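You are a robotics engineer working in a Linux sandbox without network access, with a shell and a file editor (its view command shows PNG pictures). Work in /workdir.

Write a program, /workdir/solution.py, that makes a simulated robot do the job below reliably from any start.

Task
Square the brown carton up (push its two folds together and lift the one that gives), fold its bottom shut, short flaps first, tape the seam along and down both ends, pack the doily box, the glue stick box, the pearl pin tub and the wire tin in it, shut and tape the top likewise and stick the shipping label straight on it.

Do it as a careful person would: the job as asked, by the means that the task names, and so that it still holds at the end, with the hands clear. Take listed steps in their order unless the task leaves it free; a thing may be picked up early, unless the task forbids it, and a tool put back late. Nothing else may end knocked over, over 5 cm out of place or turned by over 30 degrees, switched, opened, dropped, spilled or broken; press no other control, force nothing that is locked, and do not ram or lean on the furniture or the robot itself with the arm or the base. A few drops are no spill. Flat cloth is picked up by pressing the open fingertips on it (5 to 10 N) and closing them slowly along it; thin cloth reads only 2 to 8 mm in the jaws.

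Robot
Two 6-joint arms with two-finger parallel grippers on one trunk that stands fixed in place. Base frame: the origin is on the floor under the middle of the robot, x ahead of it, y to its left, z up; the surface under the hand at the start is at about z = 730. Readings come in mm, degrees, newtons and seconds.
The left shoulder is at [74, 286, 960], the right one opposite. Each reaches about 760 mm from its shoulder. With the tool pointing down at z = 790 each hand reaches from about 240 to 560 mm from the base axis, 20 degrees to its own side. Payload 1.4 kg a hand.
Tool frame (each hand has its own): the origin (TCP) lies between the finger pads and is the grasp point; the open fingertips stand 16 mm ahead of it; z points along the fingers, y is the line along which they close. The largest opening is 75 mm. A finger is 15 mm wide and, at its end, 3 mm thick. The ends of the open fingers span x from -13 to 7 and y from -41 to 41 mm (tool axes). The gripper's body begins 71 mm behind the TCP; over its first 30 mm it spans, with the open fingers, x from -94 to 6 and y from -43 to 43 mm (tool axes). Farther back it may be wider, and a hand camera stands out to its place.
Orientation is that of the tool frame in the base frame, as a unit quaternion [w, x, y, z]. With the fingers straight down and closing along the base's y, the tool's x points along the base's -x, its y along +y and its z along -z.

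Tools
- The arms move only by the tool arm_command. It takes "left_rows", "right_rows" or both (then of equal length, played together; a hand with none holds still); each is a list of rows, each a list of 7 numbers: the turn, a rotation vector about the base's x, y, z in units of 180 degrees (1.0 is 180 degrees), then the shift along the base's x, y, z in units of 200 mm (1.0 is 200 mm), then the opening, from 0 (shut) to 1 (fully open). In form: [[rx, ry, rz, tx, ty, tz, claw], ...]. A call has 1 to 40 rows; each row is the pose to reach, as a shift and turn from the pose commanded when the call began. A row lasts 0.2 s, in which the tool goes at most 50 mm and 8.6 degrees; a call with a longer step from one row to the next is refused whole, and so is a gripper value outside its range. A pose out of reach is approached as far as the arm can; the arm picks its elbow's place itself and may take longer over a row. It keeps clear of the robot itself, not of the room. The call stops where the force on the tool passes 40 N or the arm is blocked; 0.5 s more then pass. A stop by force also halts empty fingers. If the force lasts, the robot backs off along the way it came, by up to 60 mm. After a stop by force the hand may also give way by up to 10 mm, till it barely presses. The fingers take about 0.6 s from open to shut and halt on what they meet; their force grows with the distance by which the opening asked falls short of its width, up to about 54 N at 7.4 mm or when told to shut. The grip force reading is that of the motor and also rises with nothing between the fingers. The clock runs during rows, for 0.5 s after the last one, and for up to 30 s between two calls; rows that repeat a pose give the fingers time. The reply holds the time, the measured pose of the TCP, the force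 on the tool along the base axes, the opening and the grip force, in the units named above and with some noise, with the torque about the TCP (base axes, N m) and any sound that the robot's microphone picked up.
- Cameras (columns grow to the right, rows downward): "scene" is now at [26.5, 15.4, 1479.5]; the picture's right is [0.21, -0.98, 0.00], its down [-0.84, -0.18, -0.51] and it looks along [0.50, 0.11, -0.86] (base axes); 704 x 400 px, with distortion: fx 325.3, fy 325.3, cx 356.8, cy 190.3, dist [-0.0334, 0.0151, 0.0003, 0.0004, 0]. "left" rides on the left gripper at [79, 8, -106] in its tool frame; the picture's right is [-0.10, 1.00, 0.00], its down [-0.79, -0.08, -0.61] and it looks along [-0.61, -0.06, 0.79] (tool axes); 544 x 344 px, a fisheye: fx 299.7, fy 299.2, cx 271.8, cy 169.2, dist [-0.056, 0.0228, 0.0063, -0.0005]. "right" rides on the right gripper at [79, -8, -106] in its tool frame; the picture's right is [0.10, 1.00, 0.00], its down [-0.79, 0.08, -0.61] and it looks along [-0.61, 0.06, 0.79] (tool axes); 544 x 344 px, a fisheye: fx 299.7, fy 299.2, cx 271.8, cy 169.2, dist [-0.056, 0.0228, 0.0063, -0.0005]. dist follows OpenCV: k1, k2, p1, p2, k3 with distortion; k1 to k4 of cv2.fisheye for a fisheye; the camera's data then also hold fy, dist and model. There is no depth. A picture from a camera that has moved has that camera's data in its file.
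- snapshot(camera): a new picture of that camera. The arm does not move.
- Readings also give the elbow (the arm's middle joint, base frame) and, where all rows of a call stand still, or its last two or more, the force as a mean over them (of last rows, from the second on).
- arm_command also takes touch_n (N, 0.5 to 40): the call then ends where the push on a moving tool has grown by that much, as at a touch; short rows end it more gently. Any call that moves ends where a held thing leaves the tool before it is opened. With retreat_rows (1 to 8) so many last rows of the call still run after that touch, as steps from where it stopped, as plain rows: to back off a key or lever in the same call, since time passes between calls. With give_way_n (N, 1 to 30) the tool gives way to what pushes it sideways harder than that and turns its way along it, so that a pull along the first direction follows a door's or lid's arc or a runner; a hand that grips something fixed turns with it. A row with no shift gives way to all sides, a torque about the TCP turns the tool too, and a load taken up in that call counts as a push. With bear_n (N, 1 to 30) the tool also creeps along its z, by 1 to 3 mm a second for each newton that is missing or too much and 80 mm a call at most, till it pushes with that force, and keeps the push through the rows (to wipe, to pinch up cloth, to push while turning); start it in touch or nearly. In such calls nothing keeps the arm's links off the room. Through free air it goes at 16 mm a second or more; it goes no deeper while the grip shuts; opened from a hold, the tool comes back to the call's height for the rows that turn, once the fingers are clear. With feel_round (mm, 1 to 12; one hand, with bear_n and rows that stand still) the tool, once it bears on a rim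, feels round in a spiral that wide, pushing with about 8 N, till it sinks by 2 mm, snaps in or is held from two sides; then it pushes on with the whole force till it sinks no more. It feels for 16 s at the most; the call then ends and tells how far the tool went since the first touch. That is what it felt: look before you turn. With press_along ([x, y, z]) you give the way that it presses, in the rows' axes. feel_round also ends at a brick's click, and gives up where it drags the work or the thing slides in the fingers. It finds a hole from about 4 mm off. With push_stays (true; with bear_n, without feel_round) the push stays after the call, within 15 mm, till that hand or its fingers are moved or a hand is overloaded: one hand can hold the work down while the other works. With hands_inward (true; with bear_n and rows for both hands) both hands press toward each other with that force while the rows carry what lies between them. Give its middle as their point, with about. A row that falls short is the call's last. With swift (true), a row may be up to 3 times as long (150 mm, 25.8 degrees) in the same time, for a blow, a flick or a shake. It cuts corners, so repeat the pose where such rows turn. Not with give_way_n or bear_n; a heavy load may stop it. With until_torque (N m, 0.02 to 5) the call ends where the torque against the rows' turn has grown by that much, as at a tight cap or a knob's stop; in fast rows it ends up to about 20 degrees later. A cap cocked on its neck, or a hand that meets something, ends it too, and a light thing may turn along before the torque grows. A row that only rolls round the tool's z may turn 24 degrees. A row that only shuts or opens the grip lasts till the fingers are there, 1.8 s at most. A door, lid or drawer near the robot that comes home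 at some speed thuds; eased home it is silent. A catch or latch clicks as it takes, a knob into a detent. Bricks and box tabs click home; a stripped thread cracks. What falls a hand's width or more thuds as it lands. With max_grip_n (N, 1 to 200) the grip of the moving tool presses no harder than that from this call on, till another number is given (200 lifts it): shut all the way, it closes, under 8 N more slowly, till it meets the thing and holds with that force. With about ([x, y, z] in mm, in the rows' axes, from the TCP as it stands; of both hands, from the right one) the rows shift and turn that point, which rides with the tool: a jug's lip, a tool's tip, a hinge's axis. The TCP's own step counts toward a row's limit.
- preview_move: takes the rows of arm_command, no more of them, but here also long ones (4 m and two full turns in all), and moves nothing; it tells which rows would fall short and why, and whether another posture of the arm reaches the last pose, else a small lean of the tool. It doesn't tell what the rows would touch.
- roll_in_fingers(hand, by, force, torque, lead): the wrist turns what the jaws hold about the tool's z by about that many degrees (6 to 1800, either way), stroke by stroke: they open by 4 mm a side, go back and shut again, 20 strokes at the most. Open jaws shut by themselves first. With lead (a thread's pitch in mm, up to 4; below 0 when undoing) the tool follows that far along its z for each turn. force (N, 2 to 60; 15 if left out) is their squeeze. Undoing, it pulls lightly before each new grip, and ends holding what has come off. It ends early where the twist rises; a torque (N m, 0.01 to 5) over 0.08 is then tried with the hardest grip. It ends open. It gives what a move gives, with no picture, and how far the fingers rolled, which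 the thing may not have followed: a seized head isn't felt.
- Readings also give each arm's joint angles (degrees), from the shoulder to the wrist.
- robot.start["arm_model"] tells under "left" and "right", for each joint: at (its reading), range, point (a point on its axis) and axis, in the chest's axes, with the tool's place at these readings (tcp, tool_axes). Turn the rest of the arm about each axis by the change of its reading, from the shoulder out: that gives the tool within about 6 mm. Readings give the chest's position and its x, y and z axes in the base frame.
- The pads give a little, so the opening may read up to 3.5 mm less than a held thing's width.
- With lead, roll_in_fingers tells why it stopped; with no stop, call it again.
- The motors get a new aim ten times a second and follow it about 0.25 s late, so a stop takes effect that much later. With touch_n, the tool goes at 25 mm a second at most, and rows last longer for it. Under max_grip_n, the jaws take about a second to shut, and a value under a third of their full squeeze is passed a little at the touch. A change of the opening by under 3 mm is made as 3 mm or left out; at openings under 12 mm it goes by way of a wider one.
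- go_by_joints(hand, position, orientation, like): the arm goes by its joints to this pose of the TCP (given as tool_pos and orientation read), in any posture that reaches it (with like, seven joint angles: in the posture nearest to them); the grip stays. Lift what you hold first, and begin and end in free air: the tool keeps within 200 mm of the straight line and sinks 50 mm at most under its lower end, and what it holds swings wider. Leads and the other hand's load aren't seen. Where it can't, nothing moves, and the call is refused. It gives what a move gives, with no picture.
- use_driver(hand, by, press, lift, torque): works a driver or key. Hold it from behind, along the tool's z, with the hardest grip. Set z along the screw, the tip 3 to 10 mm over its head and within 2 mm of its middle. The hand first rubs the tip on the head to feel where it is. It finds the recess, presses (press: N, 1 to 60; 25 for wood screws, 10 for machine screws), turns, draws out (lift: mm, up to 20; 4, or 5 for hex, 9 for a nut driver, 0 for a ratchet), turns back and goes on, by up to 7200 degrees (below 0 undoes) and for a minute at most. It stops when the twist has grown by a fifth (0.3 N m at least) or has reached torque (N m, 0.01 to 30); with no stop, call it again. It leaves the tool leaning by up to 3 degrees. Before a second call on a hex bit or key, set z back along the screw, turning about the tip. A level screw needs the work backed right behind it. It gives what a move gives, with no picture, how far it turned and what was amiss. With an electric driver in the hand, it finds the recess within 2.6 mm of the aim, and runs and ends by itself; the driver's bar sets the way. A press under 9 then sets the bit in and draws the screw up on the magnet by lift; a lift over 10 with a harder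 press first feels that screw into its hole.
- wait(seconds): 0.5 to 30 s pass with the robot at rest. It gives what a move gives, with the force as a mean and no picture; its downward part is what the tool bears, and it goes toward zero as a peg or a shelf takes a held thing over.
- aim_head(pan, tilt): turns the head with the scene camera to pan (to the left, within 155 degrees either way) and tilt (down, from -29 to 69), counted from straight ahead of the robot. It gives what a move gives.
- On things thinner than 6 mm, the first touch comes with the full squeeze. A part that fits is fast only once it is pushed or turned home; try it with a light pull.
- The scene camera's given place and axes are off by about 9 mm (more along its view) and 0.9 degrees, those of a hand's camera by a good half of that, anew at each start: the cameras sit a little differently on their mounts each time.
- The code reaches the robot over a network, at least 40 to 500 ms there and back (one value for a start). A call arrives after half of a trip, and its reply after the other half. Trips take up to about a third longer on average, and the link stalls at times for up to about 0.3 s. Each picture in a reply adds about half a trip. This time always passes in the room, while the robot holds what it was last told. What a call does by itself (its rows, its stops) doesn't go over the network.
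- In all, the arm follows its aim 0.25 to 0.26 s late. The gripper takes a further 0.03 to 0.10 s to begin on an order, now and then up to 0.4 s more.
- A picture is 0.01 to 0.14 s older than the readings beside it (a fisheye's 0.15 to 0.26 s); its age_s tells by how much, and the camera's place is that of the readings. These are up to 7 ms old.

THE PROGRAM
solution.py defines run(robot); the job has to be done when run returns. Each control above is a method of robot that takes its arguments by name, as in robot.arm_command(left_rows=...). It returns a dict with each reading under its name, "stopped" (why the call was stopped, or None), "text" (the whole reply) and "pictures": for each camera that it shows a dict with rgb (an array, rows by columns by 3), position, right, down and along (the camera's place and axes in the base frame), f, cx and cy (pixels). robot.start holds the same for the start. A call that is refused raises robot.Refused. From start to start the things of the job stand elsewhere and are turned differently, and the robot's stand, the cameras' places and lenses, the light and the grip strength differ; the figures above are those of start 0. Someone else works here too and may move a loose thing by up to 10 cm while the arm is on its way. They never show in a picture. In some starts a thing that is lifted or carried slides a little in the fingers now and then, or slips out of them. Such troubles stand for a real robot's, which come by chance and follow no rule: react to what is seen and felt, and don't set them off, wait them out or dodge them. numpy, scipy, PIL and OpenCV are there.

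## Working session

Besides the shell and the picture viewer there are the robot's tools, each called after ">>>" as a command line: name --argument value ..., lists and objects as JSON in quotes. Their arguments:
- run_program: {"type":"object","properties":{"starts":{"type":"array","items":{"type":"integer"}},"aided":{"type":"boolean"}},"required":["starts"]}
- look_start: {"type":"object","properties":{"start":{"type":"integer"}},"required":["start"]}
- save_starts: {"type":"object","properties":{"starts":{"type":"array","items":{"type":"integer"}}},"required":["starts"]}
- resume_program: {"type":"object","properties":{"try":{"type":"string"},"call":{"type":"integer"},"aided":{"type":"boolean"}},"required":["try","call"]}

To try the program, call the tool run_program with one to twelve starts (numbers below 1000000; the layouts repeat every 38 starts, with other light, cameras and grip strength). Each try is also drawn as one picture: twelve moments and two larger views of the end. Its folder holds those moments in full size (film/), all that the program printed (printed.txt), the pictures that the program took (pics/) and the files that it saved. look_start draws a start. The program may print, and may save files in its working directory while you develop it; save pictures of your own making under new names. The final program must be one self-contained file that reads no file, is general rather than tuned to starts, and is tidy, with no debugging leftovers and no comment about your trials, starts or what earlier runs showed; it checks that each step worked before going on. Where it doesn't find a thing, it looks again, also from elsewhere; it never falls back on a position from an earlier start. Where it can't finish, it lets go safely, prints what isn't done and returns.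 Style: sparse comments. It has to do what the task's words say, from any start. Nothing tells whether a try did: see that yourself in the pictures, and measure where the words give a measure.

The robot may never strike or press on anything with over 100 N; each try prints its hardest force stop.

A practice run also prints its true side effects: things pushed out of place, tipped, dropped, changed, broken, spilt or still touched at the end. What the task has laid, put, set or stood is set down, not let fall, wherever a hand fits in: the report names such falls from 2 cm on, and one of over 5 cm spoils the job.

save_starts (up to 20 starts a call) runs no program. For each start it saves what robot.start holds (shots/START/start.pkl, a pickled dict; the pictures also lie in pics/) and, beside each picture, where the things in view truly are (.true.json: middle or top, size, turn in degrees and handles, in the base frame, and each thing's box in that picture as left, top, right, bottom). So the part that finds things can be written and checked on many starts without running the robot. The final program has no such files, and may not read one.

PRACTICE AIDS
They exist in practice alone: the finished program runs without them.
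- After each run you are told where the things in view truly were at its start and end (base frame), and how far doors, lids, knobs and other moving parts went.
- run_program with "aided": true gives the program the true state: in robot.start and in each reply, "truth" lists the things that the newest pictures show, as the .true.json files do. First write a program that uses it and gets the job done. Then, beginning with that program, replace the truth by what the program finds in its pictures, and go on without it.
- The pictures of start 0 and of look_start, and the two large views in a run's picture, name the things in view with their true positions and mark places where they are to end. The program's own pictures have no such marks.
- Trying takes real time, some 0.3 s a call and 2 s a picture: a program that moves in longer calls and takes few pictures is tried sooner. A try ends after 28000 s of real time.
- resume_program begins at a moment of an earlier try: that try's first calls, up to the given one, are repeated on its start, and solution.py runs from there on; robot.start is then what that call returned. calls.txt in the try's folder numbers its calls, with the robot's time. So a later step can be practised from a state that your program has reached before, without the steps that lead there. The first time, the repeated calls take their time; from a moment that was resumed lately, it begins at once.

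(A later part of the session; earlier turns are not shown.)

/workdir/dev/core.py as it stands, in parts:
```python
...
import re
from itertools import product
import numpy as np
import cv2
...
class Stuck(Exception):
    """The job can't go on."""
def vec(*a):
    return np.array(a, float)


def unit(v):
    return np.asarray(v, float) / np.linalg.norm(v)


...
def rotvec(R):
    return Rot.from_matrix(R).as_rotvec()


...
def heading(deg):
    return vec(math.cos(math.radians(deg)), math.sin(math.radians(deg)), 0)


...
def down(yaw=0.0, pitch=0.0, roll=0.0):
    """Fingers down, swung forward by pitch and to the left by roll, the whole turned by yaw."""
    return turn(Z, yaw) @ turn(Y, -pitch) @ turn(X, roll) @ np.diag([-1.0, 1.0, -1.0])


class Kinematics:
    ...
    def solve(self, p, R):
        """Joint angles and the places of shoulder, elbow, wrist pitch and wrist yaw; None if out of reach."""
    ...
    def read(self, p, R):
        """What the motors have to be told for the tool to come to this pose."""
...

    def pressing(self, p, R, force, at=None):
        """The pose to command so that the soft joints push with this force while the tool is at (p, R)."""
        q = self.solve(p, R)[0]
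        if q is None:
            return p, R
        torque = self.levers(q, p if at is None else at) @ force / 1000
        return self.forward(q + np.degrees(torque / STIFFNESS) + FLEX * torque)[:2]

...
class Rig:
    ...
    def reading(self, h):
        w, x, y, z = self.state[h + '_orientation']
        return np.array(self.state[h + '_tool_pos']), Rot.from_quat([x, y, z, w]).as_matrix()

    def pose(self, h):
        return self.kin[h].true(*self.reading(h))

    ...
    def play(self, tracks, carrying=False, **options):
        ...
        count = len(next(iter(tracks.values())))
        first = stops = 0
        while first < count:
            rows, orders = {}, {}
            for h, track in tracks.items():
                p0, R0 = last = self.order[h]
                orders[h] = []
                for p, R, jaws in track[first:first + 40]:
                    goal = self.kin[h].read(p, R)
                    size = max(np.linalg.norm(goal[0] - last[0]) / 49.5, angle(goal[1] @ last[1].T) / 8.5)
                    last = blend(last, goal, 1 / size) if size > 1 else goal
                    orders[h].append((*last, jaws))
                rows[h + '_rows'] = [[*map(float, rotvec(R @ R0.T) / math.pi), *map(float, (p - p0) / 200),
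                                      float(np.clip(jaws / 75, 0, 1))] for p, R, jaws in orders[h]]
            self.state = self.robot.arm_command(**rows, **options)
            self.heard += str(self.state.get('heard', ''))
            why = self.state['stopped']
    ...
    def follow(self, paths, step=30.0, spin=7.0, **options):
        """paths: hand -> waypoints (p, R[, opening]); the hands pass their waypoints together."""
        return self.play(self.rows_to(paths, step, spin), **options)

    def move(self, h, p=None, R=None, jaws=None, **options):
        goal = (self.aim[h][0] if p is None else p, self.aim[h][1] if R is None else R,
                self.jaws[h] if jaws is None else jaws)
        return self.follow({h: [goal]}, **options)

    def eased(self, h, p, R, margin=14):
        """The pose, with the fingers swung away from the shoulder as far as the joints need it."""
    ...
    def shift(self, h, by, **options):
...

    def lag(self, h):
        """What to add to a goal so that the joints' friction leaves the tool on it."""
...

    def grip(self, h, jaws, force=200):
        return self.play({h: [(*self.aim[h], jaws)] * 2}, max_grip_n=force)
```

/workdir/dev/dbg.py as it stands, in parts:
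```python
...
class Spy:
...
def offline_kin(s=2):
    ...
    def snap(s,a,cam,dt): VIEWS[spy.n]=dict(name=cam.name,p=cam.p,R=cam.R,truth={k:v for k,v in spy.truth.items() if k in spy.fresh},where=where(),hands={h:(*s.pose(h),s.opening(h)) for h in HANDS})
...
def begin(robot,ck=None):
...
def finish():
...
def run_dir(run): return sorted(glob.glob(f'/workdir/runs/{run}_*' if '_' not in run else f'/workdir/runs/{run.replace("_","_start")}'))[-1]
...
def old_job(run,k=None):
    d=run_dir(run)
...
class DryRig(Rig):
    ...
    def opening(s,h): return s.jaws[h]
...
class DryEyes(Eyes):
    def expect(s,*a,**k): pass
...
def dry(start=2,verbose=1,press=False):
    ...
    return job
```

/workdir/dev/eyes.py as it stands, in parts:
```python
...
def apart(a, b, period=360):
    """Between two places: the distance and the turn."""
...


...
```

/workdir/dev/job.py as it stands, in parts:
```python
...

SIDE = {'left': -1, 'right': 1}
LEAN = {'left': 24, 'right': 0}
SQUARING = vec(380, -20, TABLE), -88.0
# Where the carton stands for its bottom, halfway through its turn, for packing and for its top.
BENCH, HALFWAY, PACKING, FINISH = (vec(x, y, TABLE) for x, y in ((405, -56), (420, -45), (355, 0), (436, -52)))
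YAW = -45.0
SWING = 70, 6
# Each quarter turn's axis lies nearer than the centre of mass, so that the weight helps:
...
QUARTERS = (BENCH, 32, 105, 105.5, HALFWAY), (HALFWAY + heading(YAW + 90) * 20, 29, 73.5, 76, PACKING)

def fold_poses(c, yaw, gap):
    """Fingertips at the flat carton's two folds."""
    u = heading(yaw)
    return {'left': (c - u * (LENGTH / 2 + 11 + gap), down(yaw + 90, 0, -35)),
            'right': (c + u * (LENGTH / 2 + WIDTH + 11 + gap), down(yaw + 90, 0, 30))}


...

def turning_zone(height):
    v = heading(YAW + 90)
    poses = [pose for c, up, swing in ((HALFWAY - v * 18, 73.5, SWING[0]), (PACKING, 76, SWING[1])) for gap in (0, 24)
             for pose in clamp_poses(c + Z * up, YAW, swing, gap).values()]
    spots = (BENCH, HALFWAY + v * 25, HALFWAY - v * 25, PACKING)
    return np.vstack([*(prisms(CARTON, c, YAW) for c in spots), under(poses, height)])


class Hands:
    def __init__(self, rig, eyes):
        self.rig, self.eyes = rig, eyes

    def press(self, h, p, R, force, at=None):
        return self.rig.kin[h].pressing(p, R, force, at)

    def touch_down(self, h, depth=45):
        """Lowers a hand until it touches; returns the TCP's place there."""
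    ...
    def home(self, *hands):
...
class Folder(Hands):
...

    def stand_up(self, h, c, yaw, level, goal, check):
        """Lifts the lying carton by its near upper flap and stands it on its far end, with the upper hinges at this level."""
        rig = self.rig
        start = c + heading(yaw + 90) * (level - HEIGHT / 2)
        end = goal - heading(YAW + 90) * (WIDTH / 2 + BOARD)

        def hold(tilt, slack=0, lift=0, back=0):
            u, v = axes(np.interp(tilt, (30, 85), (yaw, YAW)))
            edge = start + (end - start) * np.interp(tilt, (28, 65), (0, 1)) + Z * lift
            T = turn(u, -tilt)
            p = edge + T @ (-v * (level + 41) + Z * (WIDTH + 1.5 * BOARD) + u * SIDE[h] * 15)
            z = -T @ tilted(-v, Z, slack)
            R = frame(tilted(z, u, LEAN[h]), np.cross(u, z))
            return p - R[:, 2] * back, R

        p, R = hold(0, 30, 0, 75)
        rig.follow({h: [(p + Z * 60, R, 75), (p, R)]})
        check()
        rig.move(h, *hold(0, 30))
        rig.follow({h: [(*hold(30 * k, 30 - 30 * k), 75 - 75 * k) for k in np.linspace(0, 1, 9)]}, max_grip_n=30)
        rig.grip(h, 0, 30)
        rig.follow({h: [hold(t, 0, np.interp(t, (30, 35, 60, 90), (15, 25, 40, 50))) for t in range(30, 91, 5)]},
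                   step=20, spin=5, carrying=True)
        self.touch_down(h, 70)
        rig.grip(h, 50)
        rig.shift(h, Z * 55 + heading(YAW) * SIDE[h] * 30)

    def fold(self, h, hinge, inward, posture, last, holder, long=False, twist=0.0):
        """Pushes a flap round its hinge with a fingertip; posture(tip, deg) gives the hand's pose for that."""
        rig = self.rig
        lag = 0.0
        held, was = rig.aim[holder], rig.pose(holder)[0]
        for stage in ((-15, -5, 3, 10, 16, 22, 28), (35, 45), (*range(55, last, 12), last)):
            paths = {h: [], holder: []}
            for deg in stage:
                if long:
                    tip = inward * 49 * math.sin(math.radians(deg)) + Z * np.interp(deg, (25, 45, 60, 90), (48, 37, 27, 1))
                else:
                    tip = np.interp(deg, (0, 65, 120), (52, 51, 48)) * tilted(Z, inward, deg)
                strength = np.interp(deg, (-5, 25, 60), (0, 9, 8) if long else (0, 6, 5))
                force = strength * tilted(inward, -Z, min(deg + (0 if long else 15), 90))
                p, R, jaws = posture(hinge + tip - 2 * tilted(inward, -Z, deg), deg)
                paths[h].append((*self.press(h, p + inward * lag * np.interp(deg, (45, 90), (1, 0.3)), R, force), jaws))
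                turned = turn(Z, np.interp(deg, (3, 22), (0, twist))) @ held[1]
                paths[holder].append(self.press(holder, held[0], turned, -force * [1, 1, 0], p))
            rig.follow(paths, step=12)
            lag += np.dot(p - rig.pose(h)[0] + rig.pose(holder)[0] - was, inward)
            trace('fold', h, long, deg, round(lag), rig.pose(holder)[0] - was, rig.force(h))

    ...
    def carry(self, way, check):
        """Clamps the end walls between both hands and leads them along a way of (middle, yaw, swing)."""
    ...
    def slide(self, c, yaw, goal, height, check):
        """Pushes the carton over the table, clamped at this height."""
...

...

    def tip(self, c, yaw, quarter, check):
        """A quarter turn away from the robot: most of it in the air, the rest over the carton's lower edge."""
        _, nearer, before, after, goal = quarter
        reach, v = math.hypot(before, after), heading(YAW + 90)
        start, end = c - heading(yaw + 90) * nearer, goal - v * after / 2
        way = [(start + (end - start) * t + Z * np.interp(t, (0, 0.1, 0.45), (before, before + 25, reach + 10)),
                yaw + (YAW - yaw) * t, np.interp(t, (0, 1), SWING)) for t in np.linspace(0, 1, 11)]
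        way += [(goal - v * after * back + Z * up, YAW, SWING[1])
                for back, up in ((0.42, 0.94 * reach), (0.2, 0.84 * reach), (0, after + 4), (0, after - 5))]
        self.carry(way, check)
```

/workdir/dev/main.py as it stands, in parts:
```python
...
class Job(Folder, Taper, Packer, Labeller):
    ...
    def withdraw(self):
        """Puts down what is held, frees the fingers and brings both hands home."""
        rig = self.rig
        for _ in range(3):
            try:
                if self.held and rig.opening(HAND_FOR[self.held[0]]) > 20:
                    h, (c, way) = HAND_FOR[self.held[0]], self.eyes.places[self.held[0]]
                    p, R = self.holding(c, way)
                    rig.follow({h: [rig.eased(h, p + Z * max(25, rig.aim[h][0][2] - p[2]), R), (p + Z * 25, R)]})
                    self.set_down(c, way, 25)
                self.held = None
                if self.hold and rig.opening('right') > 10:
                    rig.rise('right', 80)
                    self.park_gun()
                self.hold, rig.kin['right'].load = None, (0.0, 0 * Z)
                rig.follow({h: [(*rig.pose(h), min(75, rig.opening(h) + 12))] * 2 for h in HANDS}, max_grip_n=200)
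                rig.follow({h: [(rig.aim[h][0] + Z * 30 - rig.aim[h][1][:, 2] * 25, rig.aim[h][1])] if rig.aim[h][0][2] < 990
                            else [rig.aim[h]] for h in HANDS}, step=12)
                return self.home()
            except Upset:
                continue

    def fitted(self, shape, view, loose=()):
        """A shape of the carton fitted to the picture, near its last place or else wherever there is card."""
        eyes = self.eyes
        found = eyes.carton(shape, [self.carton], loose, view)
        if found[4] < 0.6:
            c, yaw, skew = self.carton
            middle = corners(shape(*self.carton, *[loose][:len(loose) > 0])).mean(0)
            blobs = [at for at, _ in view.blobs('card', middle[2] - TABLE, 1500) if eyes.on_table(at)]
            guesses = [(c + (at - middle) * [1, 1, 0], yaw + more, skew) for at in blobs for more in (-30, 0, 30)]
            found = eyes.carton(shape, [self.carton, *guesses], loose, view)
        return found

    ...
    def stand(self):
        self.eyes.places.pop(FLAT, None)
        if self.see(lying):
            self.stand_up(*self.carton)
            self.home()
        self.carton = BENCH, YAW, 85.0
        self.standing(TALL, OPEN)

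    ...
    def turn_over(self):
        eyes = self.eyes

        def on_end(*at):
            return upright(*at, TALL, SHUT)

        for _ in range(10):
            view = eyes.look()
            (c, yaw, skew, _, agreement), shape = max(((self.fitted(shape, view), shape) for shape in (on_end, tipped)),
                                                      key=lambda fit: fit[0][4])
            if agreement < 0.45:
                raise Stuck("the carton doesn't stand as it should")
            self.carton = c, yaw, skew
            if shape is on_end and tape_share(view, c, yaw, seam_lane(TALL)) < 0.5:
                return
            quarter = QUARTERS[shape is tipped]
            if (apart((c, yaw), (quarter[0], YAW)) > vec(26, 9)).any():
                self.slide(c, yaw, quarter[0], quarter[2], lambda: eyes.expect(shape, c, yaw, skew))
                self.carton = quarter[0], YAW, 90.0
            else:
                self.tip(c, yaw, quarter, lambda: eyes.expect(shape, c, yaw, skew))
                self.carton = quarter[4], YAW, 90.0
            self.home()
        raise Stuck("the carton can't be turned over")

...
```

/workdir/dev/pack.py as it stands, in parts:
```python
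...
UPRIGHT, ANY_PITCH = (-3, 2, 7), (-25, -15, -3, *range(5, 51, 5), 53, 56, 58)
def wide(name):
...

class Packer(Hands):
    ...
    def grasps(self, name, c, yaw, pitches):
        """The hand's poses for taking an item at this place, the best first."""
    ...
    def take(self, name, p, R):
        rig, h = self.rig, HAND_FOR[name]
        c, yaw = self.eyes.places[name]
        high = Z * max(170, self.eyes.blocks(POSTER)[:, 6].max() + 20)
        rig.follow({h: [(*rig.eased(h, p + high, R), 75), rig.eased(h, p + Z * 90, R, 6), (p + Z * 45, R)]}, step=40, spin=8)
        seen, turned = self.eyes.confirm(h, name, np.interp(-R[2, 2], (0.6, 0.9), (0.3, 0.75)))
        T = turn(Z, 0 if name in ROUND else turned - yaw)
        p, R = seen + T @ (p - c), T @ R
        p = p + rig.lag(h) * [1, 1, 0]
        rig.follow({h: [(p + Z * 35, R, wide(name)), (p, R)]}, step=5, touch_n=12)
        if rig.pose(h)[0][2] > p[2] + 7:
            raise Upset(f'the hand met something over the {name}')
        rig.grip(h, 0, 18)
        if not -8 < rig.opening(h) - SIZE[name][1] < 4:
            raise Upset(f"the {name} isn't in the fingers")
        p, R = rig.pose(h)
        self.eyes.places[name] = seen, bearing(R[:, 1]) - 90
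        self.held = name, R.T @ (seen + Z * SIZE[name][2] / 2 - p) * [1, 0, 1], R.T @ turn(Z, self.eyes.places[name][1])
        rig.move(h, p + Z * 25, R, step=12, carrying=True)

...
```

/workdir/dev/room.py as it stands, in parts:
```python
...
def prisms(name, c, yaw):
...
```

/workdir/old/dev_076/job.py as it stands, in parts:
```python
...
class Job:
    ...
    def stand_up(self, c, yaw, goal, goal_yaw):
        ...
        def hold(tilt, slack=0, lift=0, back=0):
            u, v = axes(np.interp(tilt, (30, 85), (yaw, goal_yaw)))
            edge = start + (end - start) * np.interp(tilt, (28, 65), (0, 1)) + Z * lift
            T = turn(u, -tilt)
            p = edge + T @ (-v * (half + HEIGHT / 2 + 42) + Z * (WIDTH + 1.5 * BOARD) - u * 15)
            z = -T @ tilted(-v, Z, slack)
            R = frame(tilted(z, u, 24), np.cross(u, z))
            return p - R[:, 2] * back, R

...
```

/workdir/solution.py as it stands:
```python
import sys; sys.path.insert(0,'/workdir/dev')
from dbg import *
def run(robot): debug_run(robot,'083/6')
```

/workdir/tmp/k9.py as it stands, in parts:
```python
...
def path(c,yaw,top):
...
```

```bash
cd /workdir; cat > tmp/t_flip2.py <<'E'
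import sys; sys.path.insert(0,'/workdir/dev')
from dbg import *
v=heading(YAW+90)
LEAN['right']=0
job=dry(verbose=2,press=True); job.touch_down=lambda h,d: job.rig.shift(h,-Z*50)
job.stand_up('right',HALFWAY+v*20,YAW,LOW,PACKING,lambda:0)
for h,lean in (('right',15),('right',24),('right',35),('left',34),('left',40),('left',46)):
  LEAN[h]=lean; o=''
  for c in (HALFWAY+v*0,HALFWAY+v*25):
    W=[]
    for d,dy in (((0,0,0),0),((15,15,0),8),((-15,15,0),-8),((15,-15,0),-8),((-15,-15,0),8),((-15,-15,0),-8),((15,15,0),-8)):
        job=dry(verbose=0,press=True); job.touch_down=lambda h,d: job.rig.shift(h,-Z*50)
        job.stand_up(h,c+d,YAW+dy,LOW,PACKING,lambda:0)
        W.append(job.rig.worst)
    o+=f'{np.round(W[0])} {np.round(np.min(W,0))} | '
  print(h,lean,o)
for lean in (24,32,40):
    LEAN['left']=lean; W=[]
    for d,dy in (((0,0,0),0),((15,15,0),6),((-15,15,0),-6),((15,-15,0),-6),((-15,-15,0),6),((-15,-15,0),-6),((15,15,0),-6),((0,100,0),0)):
        job=dry(verbose=0,press=True); job.touch_down=lambda h,d: job.rig.shift(h,-Z*50)
        job.stand_up('left',SQUARING[0]+d,SQUARING[1]+dy,TALL,BENCH,lambda:0)
        W.append(job.rig.worst)
    print('tube',lean,np.round(W[0]),np.round(np.min(W,0)))
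E
python tmp/t_flip2.py
```

```text
   stand_up:165 {'r': 15} gap 405 plate 85
   stand_up:167 {'r': 17} gap 407 plate 68
   stand_up:168 {'r': 23} gap 379 plate 76
   stand_up:169 {'r': 40} gap 379 plate 132
   stand_up:170 {'r': -4} gap 245 plate 132
   stand_up:172 {'r': 5} gap 249 plate 175
   stand_up:173 {'r': 11} gap 255 plate 175
   stand_up:174 {'r': -99} gap -99 plate 182
right 15 [ -6. 227.  53.] [ -6. 227.  41.] | [ -6. 227.  59.] [ -6. 227.  52.] | 
right 24 [ -5. 221.  43.] [ -5. 221.  41.] | [ -5. 221.  53.] [ -5. 221.  43.] | 
right 35 [-11. 197.  38.] [-11. 197.  36.] | [-11. 197.  45.] [-11. 197.  38.] | 
left 34 [22. 38. 29.] [-99. -99.  19.] | [23. 66. 39.] [-99. -99.  31.] | 
left 40 [22. 52. 29.] [ 4. 11. 19.] | [23. 80. 30.] [18. 38. 30.] | 
left 46 [22. 72. 20.] [18. 18. 20.] | [ 24. 100.  29.] [19. 46. 20.] | 
tube 24 [ 20. 192.  16.] [  7. 160.   7.]
tube 32 [ 18. 208.  13.] [ -1. 192.   6.]
tube 40 [  9. 225.  14.] [-180.  212.    6.]
```

```bash
cd /workdir/dev; python - <<'E'
def sub(f,a,b,n=1):
    s=open(f).read(); assert s.count(a)>=1,(f,a); open(f,'w').write(s.replace(a,b) if n==0 else s.replace(a,b,n))
s=open('job.py').read()
a=s.index("    def stand_up("); b=s.index("    def fold(")
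t=s[a:b].replace("self, h, c","self, c").replace("+ u * SIDE[h] * 15","- u * 15").replace("LEAN[h]","24 if level == TALL else 44").replace("{h:","{'left':").replace("(h,","('left',").replace("+ heading(YAW) * SIDE[h] * 30","- heading(YAW) * 30")
s=s[:a]+t+s[b:]
s=s.replace("LEAN = {'left': 24, 'right': 0}\n","")
a=s.index("SWING = 70, 6"); b=s.index("\n\ndef fold_poses")
s=s[:a]+s[b:]
a=s.index("    def tip(self")
s=s[:a]+'''    def tip(self, c, yaw, check):
        """A quarter turn away from the robot: most of it in the air, the rest over the carton's lower edge."""
        # The axis lies nearer than the centre of mass, so that the weight helps.
        nearer, before = 42, 105
        after, v = WIDTH / 2 + BOARD + nearer, heading(YAW + 90)
        reach, goal = math.hypot(before, after), HALFWAY - v * 20
        start, end = c - heading(yaw + 90) * nearer, goal - v * after * 0.4
        way = [(start + (end - start) * t + Z * np.interp(t, (0, 0.1, 0.5), (before, before + 25, reach + 8)),
                yaw + (YAW - yaw) * t, 70 - 64 * t) for t in np.linspace(0, 1, 11)]
        way += [(goal - v * after * back + Z * up, YAW, 6)
                for back, up in ((0.33, 0.94 * reach), (0.16, 0.85 * reach), (0, after + 4), (0, after - 5))]
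        self.carry(way, check)
'''
s=s.replace("((405, -56), (420, -45), (355, 0), (436, -52))","((405, -56), (436, -30), (355, 0), (436, -52))")
a=s.index("def turning_zone"); b=s.index("class Hands")
s=s[:a]+'''def turning_zone():
    v = heading(YAW + 90)
    return np.vstack([prisms(CARTON, c, YAW) for c in (BENCH, HALFWAY + v * 5, HALFWAY - v * 40, PACKING, FINISH)])


'''+s[b:]
open('job.py','w').write(s)
import re
for f in ('tape.py','main.py'):
    s=open(f).read(); open(f,'w').write(re.sub(r'turning_zone\(\d+\)','turning_zone()',s))
sub('main.py','''            self.stand_up(*self.carton)
''','''            c, yaw, skew = self.carton
            self.stand_up(c, yaw, TALL, BENCH, lambda: self.eyes.expect(lying, c, yaw, skew))
''')
s=open('main.py').read()
a=s.index("            quarter = QUARTERS"); b=s.index("            self.home()\n        raise Stuck(\"the carton can't be turned")
s=s[:a]+'''            check = partial(eyes.expect, shape, c, yaw, skew)
            due, height = (BENCH, 105) if shape is on_end else (HALFWAY, 73)
            if (apart((c, yaw), (due, YAW)) > vec(26, 9)).any():
                self.slide(c, yaw, due, height, check)
            elif shape is on_end:
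                self.tip(c, yaw, check)
                due = HALFWAY
            else:
                self.stand_up(c, yaw, LOW, PACKING, check)
                due = PACKING
            self.carton = due, YAW, 90.0
'''+s[b:]
open('main.py','w').write(s)
sub('core.py','from itertools import product\n','from functools import partial\nfrom itertools import product\n')
E
cat > ../tmp/t_flip.py <<'E'
import sys; sys.path.insert(0,'/workdir/dev')
from dbg import *
W=[];V=[]
for d,dy in (((0,0,0),0),((18,18,0),9),((-18,18,0),-9),((18,-18,0),-9),((-18,-18,0),9),((-18,-18,0),-9),((18,18,0),-9),((-18,18,0),9),((18,-18,0),9)):
    job=dry(verbose=0,press=True); job.tip(BENCH+d,YAW+dy,lambda:0); W.append(job.rig.worst)
    job=dry(verbose=0,press=True); job.touch_down=lambda h,d: job.rig.shift(h,-Z*50); job.stand_up(HALFWAY+d,YAW+dy,LOW,PACKING,lambda:0); V.append(job.rig.worst)
print(np.round(np.hstack([W,V])))
E
python ../tmp/t_flip.py
```

```text
[[ 10. 142.  32.  23.  89.  32.]
 [ 10. 142.  32.  21.  90.  33.]
 [ 10. 143.  32.  24. 141.  24.]
 [ 10. 142.  32.  24. 128.  36.]
 [  6. 142.  24.  19.  32.  24.]
 [ 10. 142.  32.  24. 106.  24.]
 [ 10. 143.  32.  24. 161.  36.]
 [  9. 142.  25.  19.  60.  24.]
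 [ 10. 142.  32.  20.  67.  33.]]
```

>>> resume_program --try "083_start2" --call 205 --aided true

```text
start 2: the program ran to its end; ended at 511 s after 82 calls; force stops 0; side effects: none; picture: runs/091_start2/film.png
truly, at the start (base frame, mm): brown carton middle [386.0, 0.0, 732.0], turned -88.0 degrees; doily box middle [496.0, 194.0, 746.0], turned -64.0 degrees; brown carton inside top [347.0, -1.0, 803.0], turned -88.0 degrees; glue stick box middle [346.0, 247.0, 741.0], turned -36.0 degrees; pearl pin tub middle [630.0, -142.0, 747.0], turned 127.0 degrees; wire tin middle [788.0, -315.0, 743.0], turned 159.0 degrees; shipping label middle [539.0, 330.0, 805.0], turned -91.0 degrees; doily ruffle middle [202.0, 558.0, 769.0], turned -16.0 degrees; doily ruffle middle [285.0, 574.0, 769.0], turned 31.0 degrees; doily ruffle middle [186.0, 643.0, 769.0], turned -157.0 degrees; doily ruffle middle [268.0, 659.0, 769.0], turned -110.0 degrees; ribbon bow middle [390.0, 595.0, 762.0], turned 101.0 degrees; teal tape gun middle [497.0, -400.0, 759.0], turned 16.0 degrees; pick board middle [277.0, 617.0, 743.0], turned -79.0 degrees; doily ruffle middle [351.0, 675.0, 769.0], turned -63.0 degrees; brown carton right bottom flap middle [315.0, -173.0, 734.0], turned to -0.0 degrees (shut 90.0, open 0.0)
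truly, at the end (base frame, mm): brown carton middle [408.0, 50.0, 777.0], turned -45.0 degrees; doily box middle [329.0, 3.0, 753.0], turned -45.0 degrees; brown carton inside top [357.0, 0.0, 738.0], turned -45.0 degrees; glue stick box middle [375.0, 37.0, 748.0], turned -45.0 degrees; pearl pin tub middle [630.0, -142.0, 747.0], turned 127.0 degrees; wire tin middle [810.0, -324.0, 743.0], turned 166.0 degrees; shipping label middle [539.0, 330.0, 805.0], turned -91.0 degrees; doily ruffle middle [285.0, 574.0, 769.0], turned 31.0 degrees; doily ruffle middle [202.0, 558.0, 769.0], turned -16.0 degrees; ribbon bow middle [390.0, 595.0, 762.0], turned 101.0 degrees; doily ruffle middle [268.0, 659.0, 769.0], turned -110.0 degrees; doily ruffle middle [186.0, 643.0, 769.0], turned -157.0 degrees; pick board middle [277.0, 617.0, 743.0], turned -79.0 degrees; doily ruffle middle [351.0, 675.0, 769.0], turned -63.0 degrees; teal tape gun middle [519.0, -416.0, 759.0], turned 57.0 degrees; brown carton left top flap middle [287.0, 70.0, 855.0], turned to -1.4 degrees (shut 90.0, open 0.0)
truly, parts that move: brown carton right bottom flap turns from 90 (shut) to 0 (open) degrees: -0 at the start, -0 to 92.3 on the way, 89.8 at the end; brown carton left bottom flap turns from 90 (shut) to 0 (open) degrees: 90 at the start, 89.8 to 90 on the way, 89.8 at the end; brown carton right wall turns from 90 (shut) to 0 (open) degrees: 87.3 at the start, 87.2 to 87.3 on the way, 87.2 at the end; brown carton left wall turns from 90 (shut) to 0 (open) degrees: 87.3 at the start, 87.2 to 87.3 on the way, 87.2 at the end; brown carton front bottom flap turns from 90 (shut) to 0 (open) degrees: 90.3 at the start, 90.2 to 90.3 on the way, 90.2 at the end; brown carton back bottom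 flap turns from 90 (shut) to 0 (open) degrees: 90.3 at the start, 90.1 to 90.3 on the way, 90.1 at the end; brown carton right top flap turns from 90 (shut) to 0 (open) degrees: -0 at the start, -2 to -0 on the way, -1.5 at the end; brown carton back wall turns from 90 (shut) to 0 (open) degrees: 92.7 at the start, 92.7 to 92.8 on the way, 92.8 at the end
== 6 turning the carton over call 205 t0 | c[355, -88, 846] y-44 t90 bbf=90 btf=-2 fbf=90 lbf=90 lw=87 rbf=92
== 7 packing the glue stick box call 226 t409 | c[405, 51, 777] y-44 t90 bbf=90 fbf=90 lbf=90 lw=87 rbf=90
== 8 packing the doily box call 244 t441 | c[406, 51, 777] y-45 t90 bbf=90 fbf=90 lbf=90 lw=87 rbf=90 | glue -18,39,18 y1 t0
== 9 packing the wire tin call 262 t473 | c[408, 50, 777] y-45 t90 bbf=90 fbf=90 lbf=90 lw=87 rbf=90 | doily -26,-17,23 y0 t3 | glue -18,39,18 y0 t0
  #269 take:47<relocate:123 {'touch_n': 12} R [ 774.7 -314.3  776.1] F[ 0.4  0.2 -0.7] o75.0   {'right hand out of reach, approached as far as the arm can': 'row 7 (row 7: the arm is stretched; short by 5.0 mm and 0.0 degrees)'}
!! #269 Upset out of reach take:47<relocate:123
  #280 take:50<relocate:123 {'max_grip_n': 18} R [ 778.1 -314.4  769.8] F[ 2.8  0.1 -0.1] o25.5  stopped in row 2 (right hand): the held thing left the tool; the commanded pose is now the measured one 
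!! #281 Upset the wire tin isn't in the fingers take:52<relocate:123
!! #287 Stuck the wire tin can't be reached relocate:122<pack:197
STUCK in 9 packing the wire tin c[408, 50, 777] y-45 t90 bbf=90 fbf=90 lbf=90 lw=87 rbf=90 | doily -26,-17,23 y0 t3 | glue -18,39,18 y0 t0
```

```bash
cd /workdir; sed -n '/== 9/,$p' runs/091_start2/log.txt | cut -c1-220; cd dev; python see.py 3 1 091:268,278; python - <<'E'
from dbg import *
V=pickle.load(open(run_dir('091')+'/views.pkl','rb'))
job=old_job('091',9); k=job.rig.kin['right']
for p,R in job.grasps(TIN,vec(789.7,-325.6,730),0,ANY_PITCH)[:4]: print(p,R[:,2].round(2).tolist(),k.read(p,R)[0],k.read(p,R)[1][:,2].round(3).tolist(),k.solve(*k.read(p,R))[0])
E
```

```text
== 9 packing the wire tin call 262 t473 | c[408, 50, 777] y-45 t90 bbf=90 fbf=90 lbf=90 lw=87 rbf=90 | doily -26,-17,23 y0 t3 | glue -18,39,18 y0 t0
@263 carton [366.4  -7.2] -45.4 skew 91.9 [-1.5  3.   0.   5. ] agree 0.87 err [ 6.6 -4.1] -0.4 -0.9 | c[408, 50, 777] y-45 t90 bbf=90 fbf=90 lbf=90 lw=87 rbf=90 0.1s
@264 locate wire tin worth 0.86 [ 789.7 -325.4    0. ] err [  1.7 -10.4] 0.0 0.0s
@265 locate wire tin worth 0.86 [ 789.6 -325.5    0. ] err [  1.6 -10.5] 0.0 0.0s
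  #266 take:42<relocate:123  R [ 779.2 -313.6  810.7] F[-1.6 -0.2  1. ] o75.0   
  #267 view:35<confirm:102 {'seconds': 0.5} L [277.3 402.3 998.4] F[ 0.2 -0.8 -0.2] o74.9 R [ 778.7 -313.5  809.4] F[-3.  -0.9  1.8] o75.0   
@268 confirm wire tin  err [  3.4 -10.3] 0.0
  #269 take:47<relocate:123 {'touch_n': 12} R [ 774.7 -314.3  776.1] F[ 0.4  0.2 -0.7] o75.0   {'right hand out of reach, approached as far as the arm can': 'row 7 (row 7: the arm is stretched; short by 5.0 mm and 0.0 de
!! #269 Upset out of reach take:47<relocate:123
  #270 withdraw:35<attempt:17 {'max_grip_n': 200} L [ 281.5  399.  1000.1] F[0.2 0.4 0.5] o74.9 R [ 774.5 -314.5  775. ] F[-0.6 -0.2 -2. ] o75.0   
  #271 withdraw:36<attempt:17  L [ 281.5  399.  1000.1] F[ 0.2 -0.1  0.6] o74.9 R [ 755.3 -307.8  820.1] F[ 4.9 -0.2 -0.4] o75.0   
  #272 home:74<withdraw:38  L [276.3 401.2 999.2] F[ 1.3 -0.9  0.4] o74.9 R [ 277.7 -442.1 1001.6] F[ 1.4  0.4 -1.1] o75.0   
@273 carton [365.9  -7.7] -44.7 skew 91.5 [-2.5  3.   0.   4. ] agree 0.86 err [ 6.1 -4.5] 0.3 -1.3 | c[408, 50, 777] y-45 t90 bbf=90 fbf=90 lbf=90 lw=87 rbf=90 0.1s
@274 locate wire tin worth 0.86 [ 789.7 -325.6    0. ] err [  1.7 -10.6] 0.0 0.0s
@275 locate wire tin worth 0.86 [ 789.5 -325.5    0. ] err [  1.5 -10.5] 0.0 0.0s
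  #276 take:42<relocate:123  R [ 774.9 -313.3  811.4] F[ 0.6 -0.4 -2.3] o75.0   
  #277 view:35<confirm:102 {'seconds': 0.5} L [276.2 401.2 999.2] F[ 0.3 -0.4  0.1] o74.9 R [ 776.3 -313.5  814.3] F[-2.  -0.2 -0.1] o75.0   
@278 confirm wire tin  err [ 1.9 -9.9] 0.0
  #279 take:47<relocate:123 {'touch_n': 12} R [ 778.7 -313.7  770. ] F[-5.4 -0.8  2.1] o75.0   
  #280 take:50<relocate:123 {'max_grip_n': 18} R [ 778.1 -314.4  769.8] F[ 2.8  0.1 -0.1] o25.5  stopped in row 2 (right hand): the held thing left the tool; the commanded pose is now the measured one 
  #281 take:50<relocate:123 {'max_grip_n': 18} R [ 776.  -314.9  764.2] F[ 1.9 -0.2 -0.3] o0.0   
!! #281 Upset the wire tin isn't in the fingers take:52<relocate:123
  #282 withdraw:35<attempt:17 {'max_grip_n': 200} L [ 279.1  398.4 1000.9] F[-0.9  0.3 -0.9] o74.9 R [ 776.  -315.1  763.7] F[-0.6  0.3 -0.2] o12.0   
  #283 withdraw:36<attempt:17  L [ 279.2  398.4 1001. ] F[-0.6  0.1 -1.8] o74.9 R [ 755.9 -309.2  806.9] F[ 7.2 -0.2 -2.3] o12.0   
  #284 home:74<withdraw:38  L [276.4 400.7 999.2] F[-0.4 -1.1 -0.9] o74.9 R [ 275.  -439.7 1002.7] F[1.  0.  2.7] o12.0   
@285 carton [366.7  -7.3] -45.4 skew 92.1 [-1.5  3.   0.   5. ] agree 0.87 err [ 6.9 -4.2] -0.4 -0.7 | c[408, 50, 777] y-45 t90 bbf=90 fbf=90 lbf=90 lw=87 rbf=90 0.2s
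@286 locate wire tin worth 0.86 [ 812.1 -334.6    0. ] err [  2.1 -10.6] 0.0 0.0s
@287 locate wire tin worth 0.86 [ 812.1 -334.5    0. ] err [  2.1 -10.5] 0.0 0.0s
!! #287 Stuck the wire tin can't be reached relocate:122<pack:197
STUCK in 9 packing the wire tin c[408, 50, 777] y-45 t90 bbf=90 fbf=90 lbf=90 lw=87 rbf=90 | doily -26,-17,23 y0 t3 | glue -18,39,18 y0 t0
(344, 1632, 3)
[ 774.4 -320.9  757. ] [0.81, -0.25, -0.53] [ 776.3 -314.1  765.4] [0.838, -0.215, -0.501] [  1.4  91.5  18.8  10.8 103.6  10.3]
```

```bash
cd /workdir/dev; python - <<'E'
def sub(f,a,b,n=1):
    s=open(f).read(); assert s.count(a)>=1,(f,a); open(f,'w').write(s.replace(a,b) if n==0 else s.replace(a,b,n))
sub('core.py','''    def pressing(self''','''    def within(self, p, R):
        """The place, drawn back if it lies a little beyond the stretched arm."""
        out = unit((p - self.base) * [1, 1, 0])
        return next((p - out * back for back in range(16) if self.solve(*self.read(p - out * (back - 1), R))[0] is not None), p)

    def pressing(self''')
sub('core.py',"goal = self.kin[h].read(p, R)","goal = self.kin[h].read(self.kin[h].within(p, R), R)")
sub('core.py','''    def grip(self, h''','''    def settle(self, h, p, **options):
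        """Makes up for what the joints' friction has left of the way to p."""
        miss = np.clip(p - self.pose(h)[0], -9, 9)
        if np.abs(miss).max() > 2:
            self.shift(h, miss * 0.9, **options)

    def grip(self, h''')
sub('pack.py','''        p = p + rig.lag(h) * [1, 1, 0]
        rig.follow({h: [(p + Z * 35, R, wide(name)), (p, R)]}, step=5, touch_n=12)
''','''        aim = p + rig.lag(h) * [1, 1, 0]
        if not rig.follow({h: [(aim + Z * 35, R, wide(name)), (aim, R)]}, step=5, touch_n=12):
            rig.settle(h, p, step=4, touch_n=12)
''')
E
python - <<'E'
from dbg import *
k=offline_kin(2)['right']; R=down(0,58)
import time; t=time.time()
for r in (600,712,714,716,720,728,735): print(r,k.within(vec(60+r,-300,757),R)[0]-60)
print(time.time()-t)
E
cd ..; sed -i "s#083/6#091/9#" solution.py
```

```text
600 600.0
712 712.0
714 714.0
716 714.0000000195117
720 714.0000000578865
728 714.0000001321157
735 735.0
0.005568504333496094
```

>>> resume_program --try "091_start2" --call 262 --aided true

```text
start 2: the program ran to its end; ended at 512 s after 26 calls; force stops 0; side effects: none; picture: runs/092_start2/film.png
truly, at the start (base frame, mm): brown carton middle [386.0, 0.0, 732.0], turned -88.0 degrees; doily box middle [496.0, 194.0, 746.0], turned -64.0 degrees; brown carton inside top [347.0, -1.0, 803.0], turned -88.0 degrees; glue stick box middle [346.0, 247.0, 741.0], turned -36.0 degrees; pearl pin tub middle [630.0, -142.0, 747.0], turned 127.0 degrees; wire tin middle [788.0, -315.0, 743.0], turned 159.0 degrees; shipping label middle [539.0, 330.0, 805.0], turned -91.0 degrees; doily ruffle middle [202.0, 558.0, 769.0], turned -16.0 degrees; doily ruffle middle [285.0, 574.0, 769.0], turned 31.0 degrees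; doily ruffle middle [186.0, 643.0, 769.0], turned -157.0 degrees; doily ruffle middle [268.0, 659.0, 769.0], turned -110.0 degrees; ribbon bow middle [390.0, 595.0, 762.0], turned 101.0 degrees; teal tape gun middle [497.0, -400.0, 759.0], turned 16.0 degrees; pick board middle [277.0, 617.0, 743.0], turned -79.0 degrees; doily ruffle middle [351.0, 675.0, 769.0], turned -63.0 degrees; brown carton right bottom flap middle [315.0, -173.0, 734.0], turned to -0.0 degrees (shut 90.0, open 0.0)
truly, at the end (base frame, mm): brown carton middle [408.0, 50.0, 777.0], turned -45.0 degrees; doily box middle [329.0, 3.0, 753.0], turned -45.0 degrees; brown carton inside top [357.0, 0.0, 738.0], turned -45.0 degrees; glue stick box middle [375.0, 37.0, 748.0], turned -45.0 degrees; pearl pin tub middle [630.0, -142.0, 747.0], turned 127.0 degrees; wire tin middle [809.0, -325.0, 743.0], turned 153.0 degrees; shipping label middle [539.0, 330.0, 805.0], turned -91.0 degrees; doily ruffle middle [285.0, 574.0, 769.0], turned 31.0 degrees; doily ruffle middle [202.0, 558.0, 769.0], turned -16.0 degrees; ribbon bow middle [390.0, 595.0, 762.0], turned 101.0 degrees; doily ruffle middle [268.0, 659.0, 769.0], turned -110.0 degrees; doily ruffle middle [186.0, 643.0, 769.0], turned -157.0 degrees; pick board middle [277.0, 617.0, 743.0], turned -79.0 degrees; doily ruffle middle [351.0, 675.0, 769.0], turned -63.0 degrees; teal tape gun middle [519.0, -416.0, 759.0], turned 57.0 degrees; brown carton left top flap middle [287.0, 70.0, 855.0], turned to -1.4 degrees (shut 90.0, open 0.0)
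truly, parts that move: brown carton right bottom flap turns from 90 (shut) to 0 (open) degrees: -0 at the start, -0 to 92.3 on the way, 89.8 at the end; brown carton left bottom flap turns from 90 (shut) to 0 (open) degrees: 90 at the start, 89.8 to 90 on the way, 89.8 at the end; brown carton right wall turns from 90 (shut) to 0 (open) degrees: 87.3 at the start, 87.2 to 87.3 on the way, 87.2 at the end; brown carton left wall turns from 90 (shut) to 0 (open) degrees: 87.3 at the start, 87.2 to 87.3 on the way, 87.2 at the end; brown carton front bottom flap turns from 90 (shut) to 0 (open) degrees: 90.3 at the start, 90.2 to 90.3 on the way, 90.2 at the end; brown carton back bottom flap turns from 90 (shut) to 0 (open) degrees: 90.3 at the start, 90.1 to 90.3 on the way, 90.1 at the end; brown carton right top flap turns from 90 (shut) to 0 (open) degrees: -0 at the start, -2 to -0 on the way, -1.5 at the end; brown carton back wall turns from 90 (shut) to 0 (open) degrees: 92.7 at the start, 92.7 to 92.8 on the way, 92.8 at the end
== 9 packing the wire tin call 262 t0 | c[408, 50, 777] y-45 t90 bbf=90 fbf=90 lbf=90 lw=87 rbf=90 | doily -26,-17,23 y0 t3 | glue -18,39,18 y0 t0
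  #269 take:47<relocate:124 {'touch_n': 12} R [ 777.9 -314.1  791.8] F[-1.6  0.3  0.2] o75.0   {'right hand out of reach, approached as far as the arm can': 'row 5 (row 5: the arm is stretched; short by 6.0 mm and 0.0 degrees)'}
!! #269 Upset out of reach take:47<relocate:124
  #281 take:51<relocate:124 {'max_grip_n': 18} R [ 775.4 -313.   766.6] F[-3.  -0.4  1.4] o13.7  stopped in row 1 (right hand): the held thing left the tool; the commanded pose is now the measured one 
!! #282 Upset the wire tin isn't in the fingers take:53<relocate:124
!! #288 Stuck the wire tin can't be reached relocate:123<pack:197
STUCK in 9 packing the wire tin c[408, 50, 777] y-45 t90 bbf=90 fbf=90 lbf=90 lw=87 rbf=90 | doily -26,-17,23 y0 t3 | glue -18,39,18 y0 t0
```

```bash
cd /workdir; grep -E "#(266|267|269|276|277|279|280|281|282) " runs/092_start2/log.txt | cut -c1-260; grep -E "^ *(26[6-9]|27[6-9]|28[0-2])\b" runs/092_start2/calls.txt | cut -c1-400; ls runs/092_start2; grep -l "wire tin" runs/0[4-7]*/printed.txt | tail -20; grep -n "def grasps" -A25 old/dev_076/pack.py | head -60
```

```text
  #266 take:42<relocate:124  R [ 781.3 -313.   814.8] F[-2.2 -0.3  2.4] o75.0   
  #267 view:35<confirm:102 {'seconds': 0.5} L [277.5 402.2 998.4] F[-1.1  0.2  0.1] o74.9 R [ 778.9 -313.4  809.5] F[-1.7  1.3  0.8] o75.0   
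  #269 take:47<relocate:124 {'touch_n': 12} R [ 777.9 -314.1  791.8] F[-1.6  0.3  0.2] o75.0   {'right hand out of reach, approached as far as the arm can': 'row 5 (row 5: the arm is stretched; short by 6.0 mm and 0.0 degrees)'}
!! #269 Upset out of reach take:47<relocate:124
  #276 take:42<relocate:124  R [ 772.1 -314.8  805.2] F[ 5.5 -0.3 -2.2] o75.0   
  #277 view:35<confirm:102 {'seconds': 0.5} L [276.2 400.9 999.3] F[-0.2 -0.6 -0.9] o74.9 R [ 772.  -314.7  805.1] F[-0.9 -0.1 -0.6] o75.0   
  ? #279 take:47<relocate:124 margin -99 gap 999 plate 451
  #279 take:47<relocate:124 {'touch_n': 12} R [ 774.4 -314.   764.5] F[-2.8  0.2  0.6] o75.0   
  ? #280 take:48<relocate:124 margin -99 gap 999 plate 457
  #280 take:48<relocate:124 {'touch_n': 12} R [ 775.4 -314.1  766.3] F[-3.3  0.4  1.8] o75.0   
  ? #281 take:51<relocate:124 margin -99 gap 999 plate 457
  #281 take:51<relocate:124 {'max_grip_n': 18} R [ 775.4 -313.   766.6] F[-3.  -0.4  1.4] o13.7  stopped in row 1 (right hand): the held thing left the tool; the commanded pose is now the measured one 
  #282 take:51<relocate:124 {'max_grip_n': 18} R [ 775.7 -313.1  766.2] F[ 0.8 -0.1 -0.7] o0.0   
!! #282 Upset the wire tin isn't in the fingers take:53<relocate:124
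266 478.4 s arm_command
267 479.6 s wait
268 479.8 s snapshot
269 481.5 s arm_command
276 494.0 s arm_command
277 495.1 s wait
278 495.2 s snapshot
279 498.0 s arm_command
280 498.8 s arm_command
281 503.3 s arm_command
282 504.4 s arm_command
calls.txt
ck_9.pkl
film
film.png
log.txt
pics
printed.txt
solution.py
views.pkl
runs/069_start2/printed.txt
runs/070_start2/printed.txt
12:    def grasps(self, name, c, yaw, blocks, pitches, wanted=0):
13-        """Ways to take an item at this place, the best first: (worth, p, R)."""
14-        h = HAND_FOR[name]
15-        kin = self.rig.kin[h]
16-        ahead = bearing(c - kin.base)
17-        found = []
18-        for way in ahead + np.arange(-90, 91, 15) if name in ROUND else (yaw, yaw + 180):
19-            for pitch in pitches:
20-                R = down(way, pitch)
21-                short = np.interp(pitch, (15, 16, 45, 58), (-OFF_CENTRE[name], 0, 6, 22))
22-                p = c - heading(way) * short + Z * max(GRIP_HEIGHT[name], pitch - 28)
23-                margin = kin.margin(p, R)
24-                if margin > 5 and kin.margin(p + Z * 40 + heading(ahead) * 3, R) > 2:
25-                    room = clearance(p, R, min(75, SIZE[name][1] + 22), blocks)
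26-                    if room > 2:
27-                        worth = min(margin, 18) + 2 * min(room, 14) - abs(pitch - wanted) / 2 - abs(wrap(way - ahead)) / 30
28-                        found.append((worth, p, R))
29-        return sorted(found, key=lambda g: -g[0])
30-
31-    def take(self, name, pitches, wanted=0):
32-        """Returns the item's middle and axes in the tool's frame, or None."""
33-        rig, h = self.rig, HAND_FOR[name]
34-        c, yaw = self.eyes.find(name)
35-        ways = self.grasps(name, c, yaw, self.eyes.blocks(name), pitches, wanted)
36-        if not ways:
37-            return None
```

```bash
cd /workdir; grep -n -B3 -A10 "wire tin" runs/070_start2/printed.txt | cut -c1-200 | head -60; cat > solution.py <<'E'
import sys; sys.path.insert(0,'/workdir/dev')
from dbg import *
def run(robot):
    spy,job=begin(robot,'091/9'); rig=job.rig; k=rig.kin['right']
    try:
        p,R=job.grasps(TIN,vec(789.7,-325.6,730),0,ANY_PITCH)[0]
        rig.follow({'right':[(*rig.eased('right',p+Z*170-X*40,R),75),(p+Z*45-X*10,R)]})
        for dx in (-6,-3,0,3,6):
          for dz in (45,0):
            g=k.read(p+Z*dz+X*-6,R); g=(g[0]+X*(dx+6),g[1]); p0,R0=rig.order['right']
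            r=robot.preview_move(right_rows=[[*map(float,rotvec(g[1]@R0.T)/math.pi),*map(float,(g[0]-p0)/200),1.0]])
            q,P=k.solve(*g)
            print(dx,dz,g[0],None if q is None else (q,round(k.upper+k.fore-np.linalg.norm(P[2]-P[0]),1)),r['text'][:200])
        print(rig.state['right_joint angles'],k.solve(*rig.reading('right'))[0],k.zero,k.upper,k.fore)
        rig.move('right',p,step=5); rig.settle('right',p); print(p,rig.pose('right')[0],rig.reading('right')[0],rig.state['right_joint angles']); rig.snap('right'); rig.snap('scene')
        for j in (62,56,50,44):
            rig.move('right',jaws=j); rig.snap('right'); print(j,rig.opening('right'),rig.state['right_finger_force'],spy.truth[TIN]['centre'])
    finally: finish()
E
```

```text
7-down [ 0.6 -4.9 -2.2] [-0.2 -0.1  1.2]
8-   carton [355.8  -7.3] -48.0 | doily -28,-22,23 y-1 t4 | glue -18,35,18 y2 t0
9-CK boxes call 260
10:took wire tin 47.5 [10.7  0.4 32.8] 14.099974562341231 -1.038669378496952
11-(array([ 515., -169.,  730.]), 164.0)
12:took wire tin 50.0 [-1.5 -0.1 22.9] 46.0 16.107694842124204
13-low [ 0.9 -2.   0.5] [1.1 0.1 0.6]
14-down [ 0.3 -0.1 -1.1] [ 1.2 -0.4  2.1]
15-   carton [355.8  -7.3] -48.0 | doily -29,-22,23 y-1 t0 | glue -18,35,18 y2 t0 | wire -59,-15,52 y-32 t0
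16-took pearl pin tub 50.7 [12.7 -0.4 28.1] 33.5 15.55594518609135
17-(array([ 511., -170.,  730.]), 131.0)
18-took pearl pin tub 50.2 [-1.3 -0.3 29.3] 46.0 15.995611445970757
19-low [ 0.6 -0.9  0.4] [-0.3  0.8 -0.1]
20-down [-0.5  0.5 -2.6] [-0.4 -0.8  0. ]
21-   carton [355.8  -7.3] -48.0 | doily -29,-22,23 y-1 t0 | glue -18,35,18 y2 t0 | pearl -1,-16,56 y-65 t0 | wire -59,-15,52 y-32 t0
22-CK packed call 322
```

>>> resume_program --try "091_start2" --call 262 --aided true

```text
start 2: the program ran to its end; ended at 494 s after 28 calls; force stops 0; side effects: kit wire is still touched; picture: runs/093_start2/film.png
truly, at the start (base frame, mm): brown carton middle [386.0, 0.0, 732.0], turned -88.0 degrees; doily box middle [496.0, 194.0, 746.0], turned -64.0 degrees; brown carton inside top [347.0, -1.0, 803.0], turned -88.0 degrees; glue stick box middle [346.0, 247.0, 741.0], turned -36.0 degrees; pearl pin tub middle [630.0, -142.0, 747.0], turned 127.0 degrees; wire tin middle [788.0, -315.0, 743.0], turned 159.0 degrees; shipping label middle [539.0, 330.0, 805.0], turned -91.0 degrees; doily ruffle middle [202.0, 558.0, 769.0], turned -16.0 degrees; doily ruffle middle [285.0, 574.0, 769.0], turned 31.0 degrees; doily ruffle middle [186.0, 643.0, 769.0], turned -157.0 degrees; doily ruffle middle [268.0, 659.0, 769.0], turned -110.0 degrees; ribbon bow middle [390.0, 595.0, 762.0], turned 101.0 degrees; teal tape gun middle [497.0, -400.0, 759.0], turned 16.0 degrees; pick board middle [277.0, 617.0, 743.0], turned -79.0 degrees; doily ruffle middle [351.0, 675.0, 769.0], turned -63.0 degrees; brown carton right bottom flap middle [315.0, -173.0, 734.0], turned to -0.0 degrees (shut 90.0, open 0.0)
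truly, at the end (base frame, mm): brown carton middle [408.0, 50.0, 777.0], turned -45.0 degrees; doily box middle [329.0, 3.0, 753.0], turned -45.0 degrees; brown carton inside top [357.0, 0.0, 738.0], turned -45.0 degrees; glue stick box middle [375.0, 37.0, 748.0], turned -45.0 degrees; pearl pin tub middle [630.0, -142.0, 747.0], turned 127.0 degrees; wire tin middle [788.0, -323.0, 748.0], turned 160.0 degrees; shipping label middle [539.0, 330.0, 805.0], turned -91.0 degrees; teal tape gun middle [519.0, -416.0, 759.0], turned 57.0 degrees; doily ruffle middle [285.0, 574.0, 769.0], turned 31.0 degrees; doily ruffle middle [202.0, 558.0, 769.0], turned -16.0 degrees; ribbon bow middle [390.0, 595.0, 762.0], turned 101.0 degrees; doily ruffle middle [268.0, 659.0, 769.0], turned -110.0 degrees; doily ruffle middle [186.0, 643.0, 769.0], turned -157.0 degrees; pick board middle [277.0, 617.0, 743.0], turned -79.0 degrees; leaflet middle [793.0, 18.0, 863.0], turned -73.0 degrees; doily ruffle middle [351.0, 675.0, 769.0], turned -63.0 degrees
truly, parts that move: brown carton right bottom flap turns from 90 (shut) to 0 (open) degrees: -0 at the start, -0 to -0 on the way, -0 at the end; brown carton left top flap turns from 90 (shut) to 0 (open) degrees: -1.4 at the start, -1.4 to -1.4 on the way, -1.4 at the end
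-6 45 [ 770.2 -314.2  810.3] (array([  1.4,  79.3,  33.5,   8.3, 103.6,  10.3]), np.float64(7.7)) every row is in reach
-6 0 [ 770.4 -314.1  765.3] (array([  1.4,  85.2,  31.8,   4.1, 103.7,  10.3]), np.float64(6.4)) every row is in reach
-3 45 [ 773.2 -314.2  810.3] (array([  1.4,  81.4,  29.2,  10.5, 103.6,  10.3]), np.float64(4.7)) every row is in reach
-3 0 [ 773.4 -314.1  765.3] (array([  1.4,  87.6,  26.8,   6.7, 103.6,  10.3]), np.float64(3.4)) every row is in reach
0 45 [ 776.2 -314.2  810.3] (array([  1.4,  84.4,  22.9,  13.7, 103.6,  10.3]), np.float64(1.7)) right hand would fall short: row 1 (row 1: the arm is stretched; short by 4.0 mm and 0.0 degrees; another posture of the arm reaches the last pose)
0 0 [ 776.4 -314.1  765.3] (array([  1.4,  91.8,  18.1,  11.1, 103.6,  10.3]), np.float64(0.4)) right hand would fall short: row 1 (row 1: the arm is stretched; short by 12.0 mm and 0.0 degrees; no clear posture reaches the last pose from here; it does with the tool turned by [4.0, -24.0, 17.0] 
3 45 [ 779.2 -314.2  810.3] None right hand would fall short: row 1 (row 1: the arm is stretched; short by 6.0 mm and 0.0 degrees; no clear posture reaches the last pose from here; it does with the tool turned by [4.0, -24.0, 17.0] d
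3 0 [ 779.4 -314.1  765.3] None right hand would fall short: row 1 (row 1: the arm is stretched; short by 20.0 mm and 0.0 degrees; no clear posture reaches the last pose from here; it does with the tool turned by [4.0, -24.0, 17.0] 
6 45 [ 782.2 -314.2  810.3] None right hand would fall short: row 1 (row 1: the arm is stretched; short by 9.0 mm and 0.0 degrees; no clear posture reaches the last pose from here; it does with the tool turned by [4.0, -24.0, 17.0] d
6 0 [ 782.4 -314.1  765.3] None right hand would fall short: row 1 (row 1: the arm is stretched; short by 24.0 mm and 0.0 degrees; no clear posture reaches the last pose from here; it does with the tool turned by [-8.0, -29.0, -1.0]
[1.5, 80.2, 0.0, 32.9, 7.8, 103.8, 10.6] [  1.6  80.2  32.9   7.8 104.   10.6] [   0.    90.    13.8  -13.8   90.  -180. ] 263.99632573200716 252.2525321973994
[ 774.4 -320.9  757. ] [ 777.5 -327.8  761.4] [ 779.4 -321.   770. ] [0.7, 91.3, 0.0, 18.6, 10.1, 103.2, 10.5]
62 61.9 0.0 [787.0, -318.0, 743.0]
56 56.0 0.1 [787.0, -321.0, 743.0]
50 50.0 0.1 [786.0, -323.0, 743.0]
44 48.3 42.9 [788.0, -323.0, 748.0]
```

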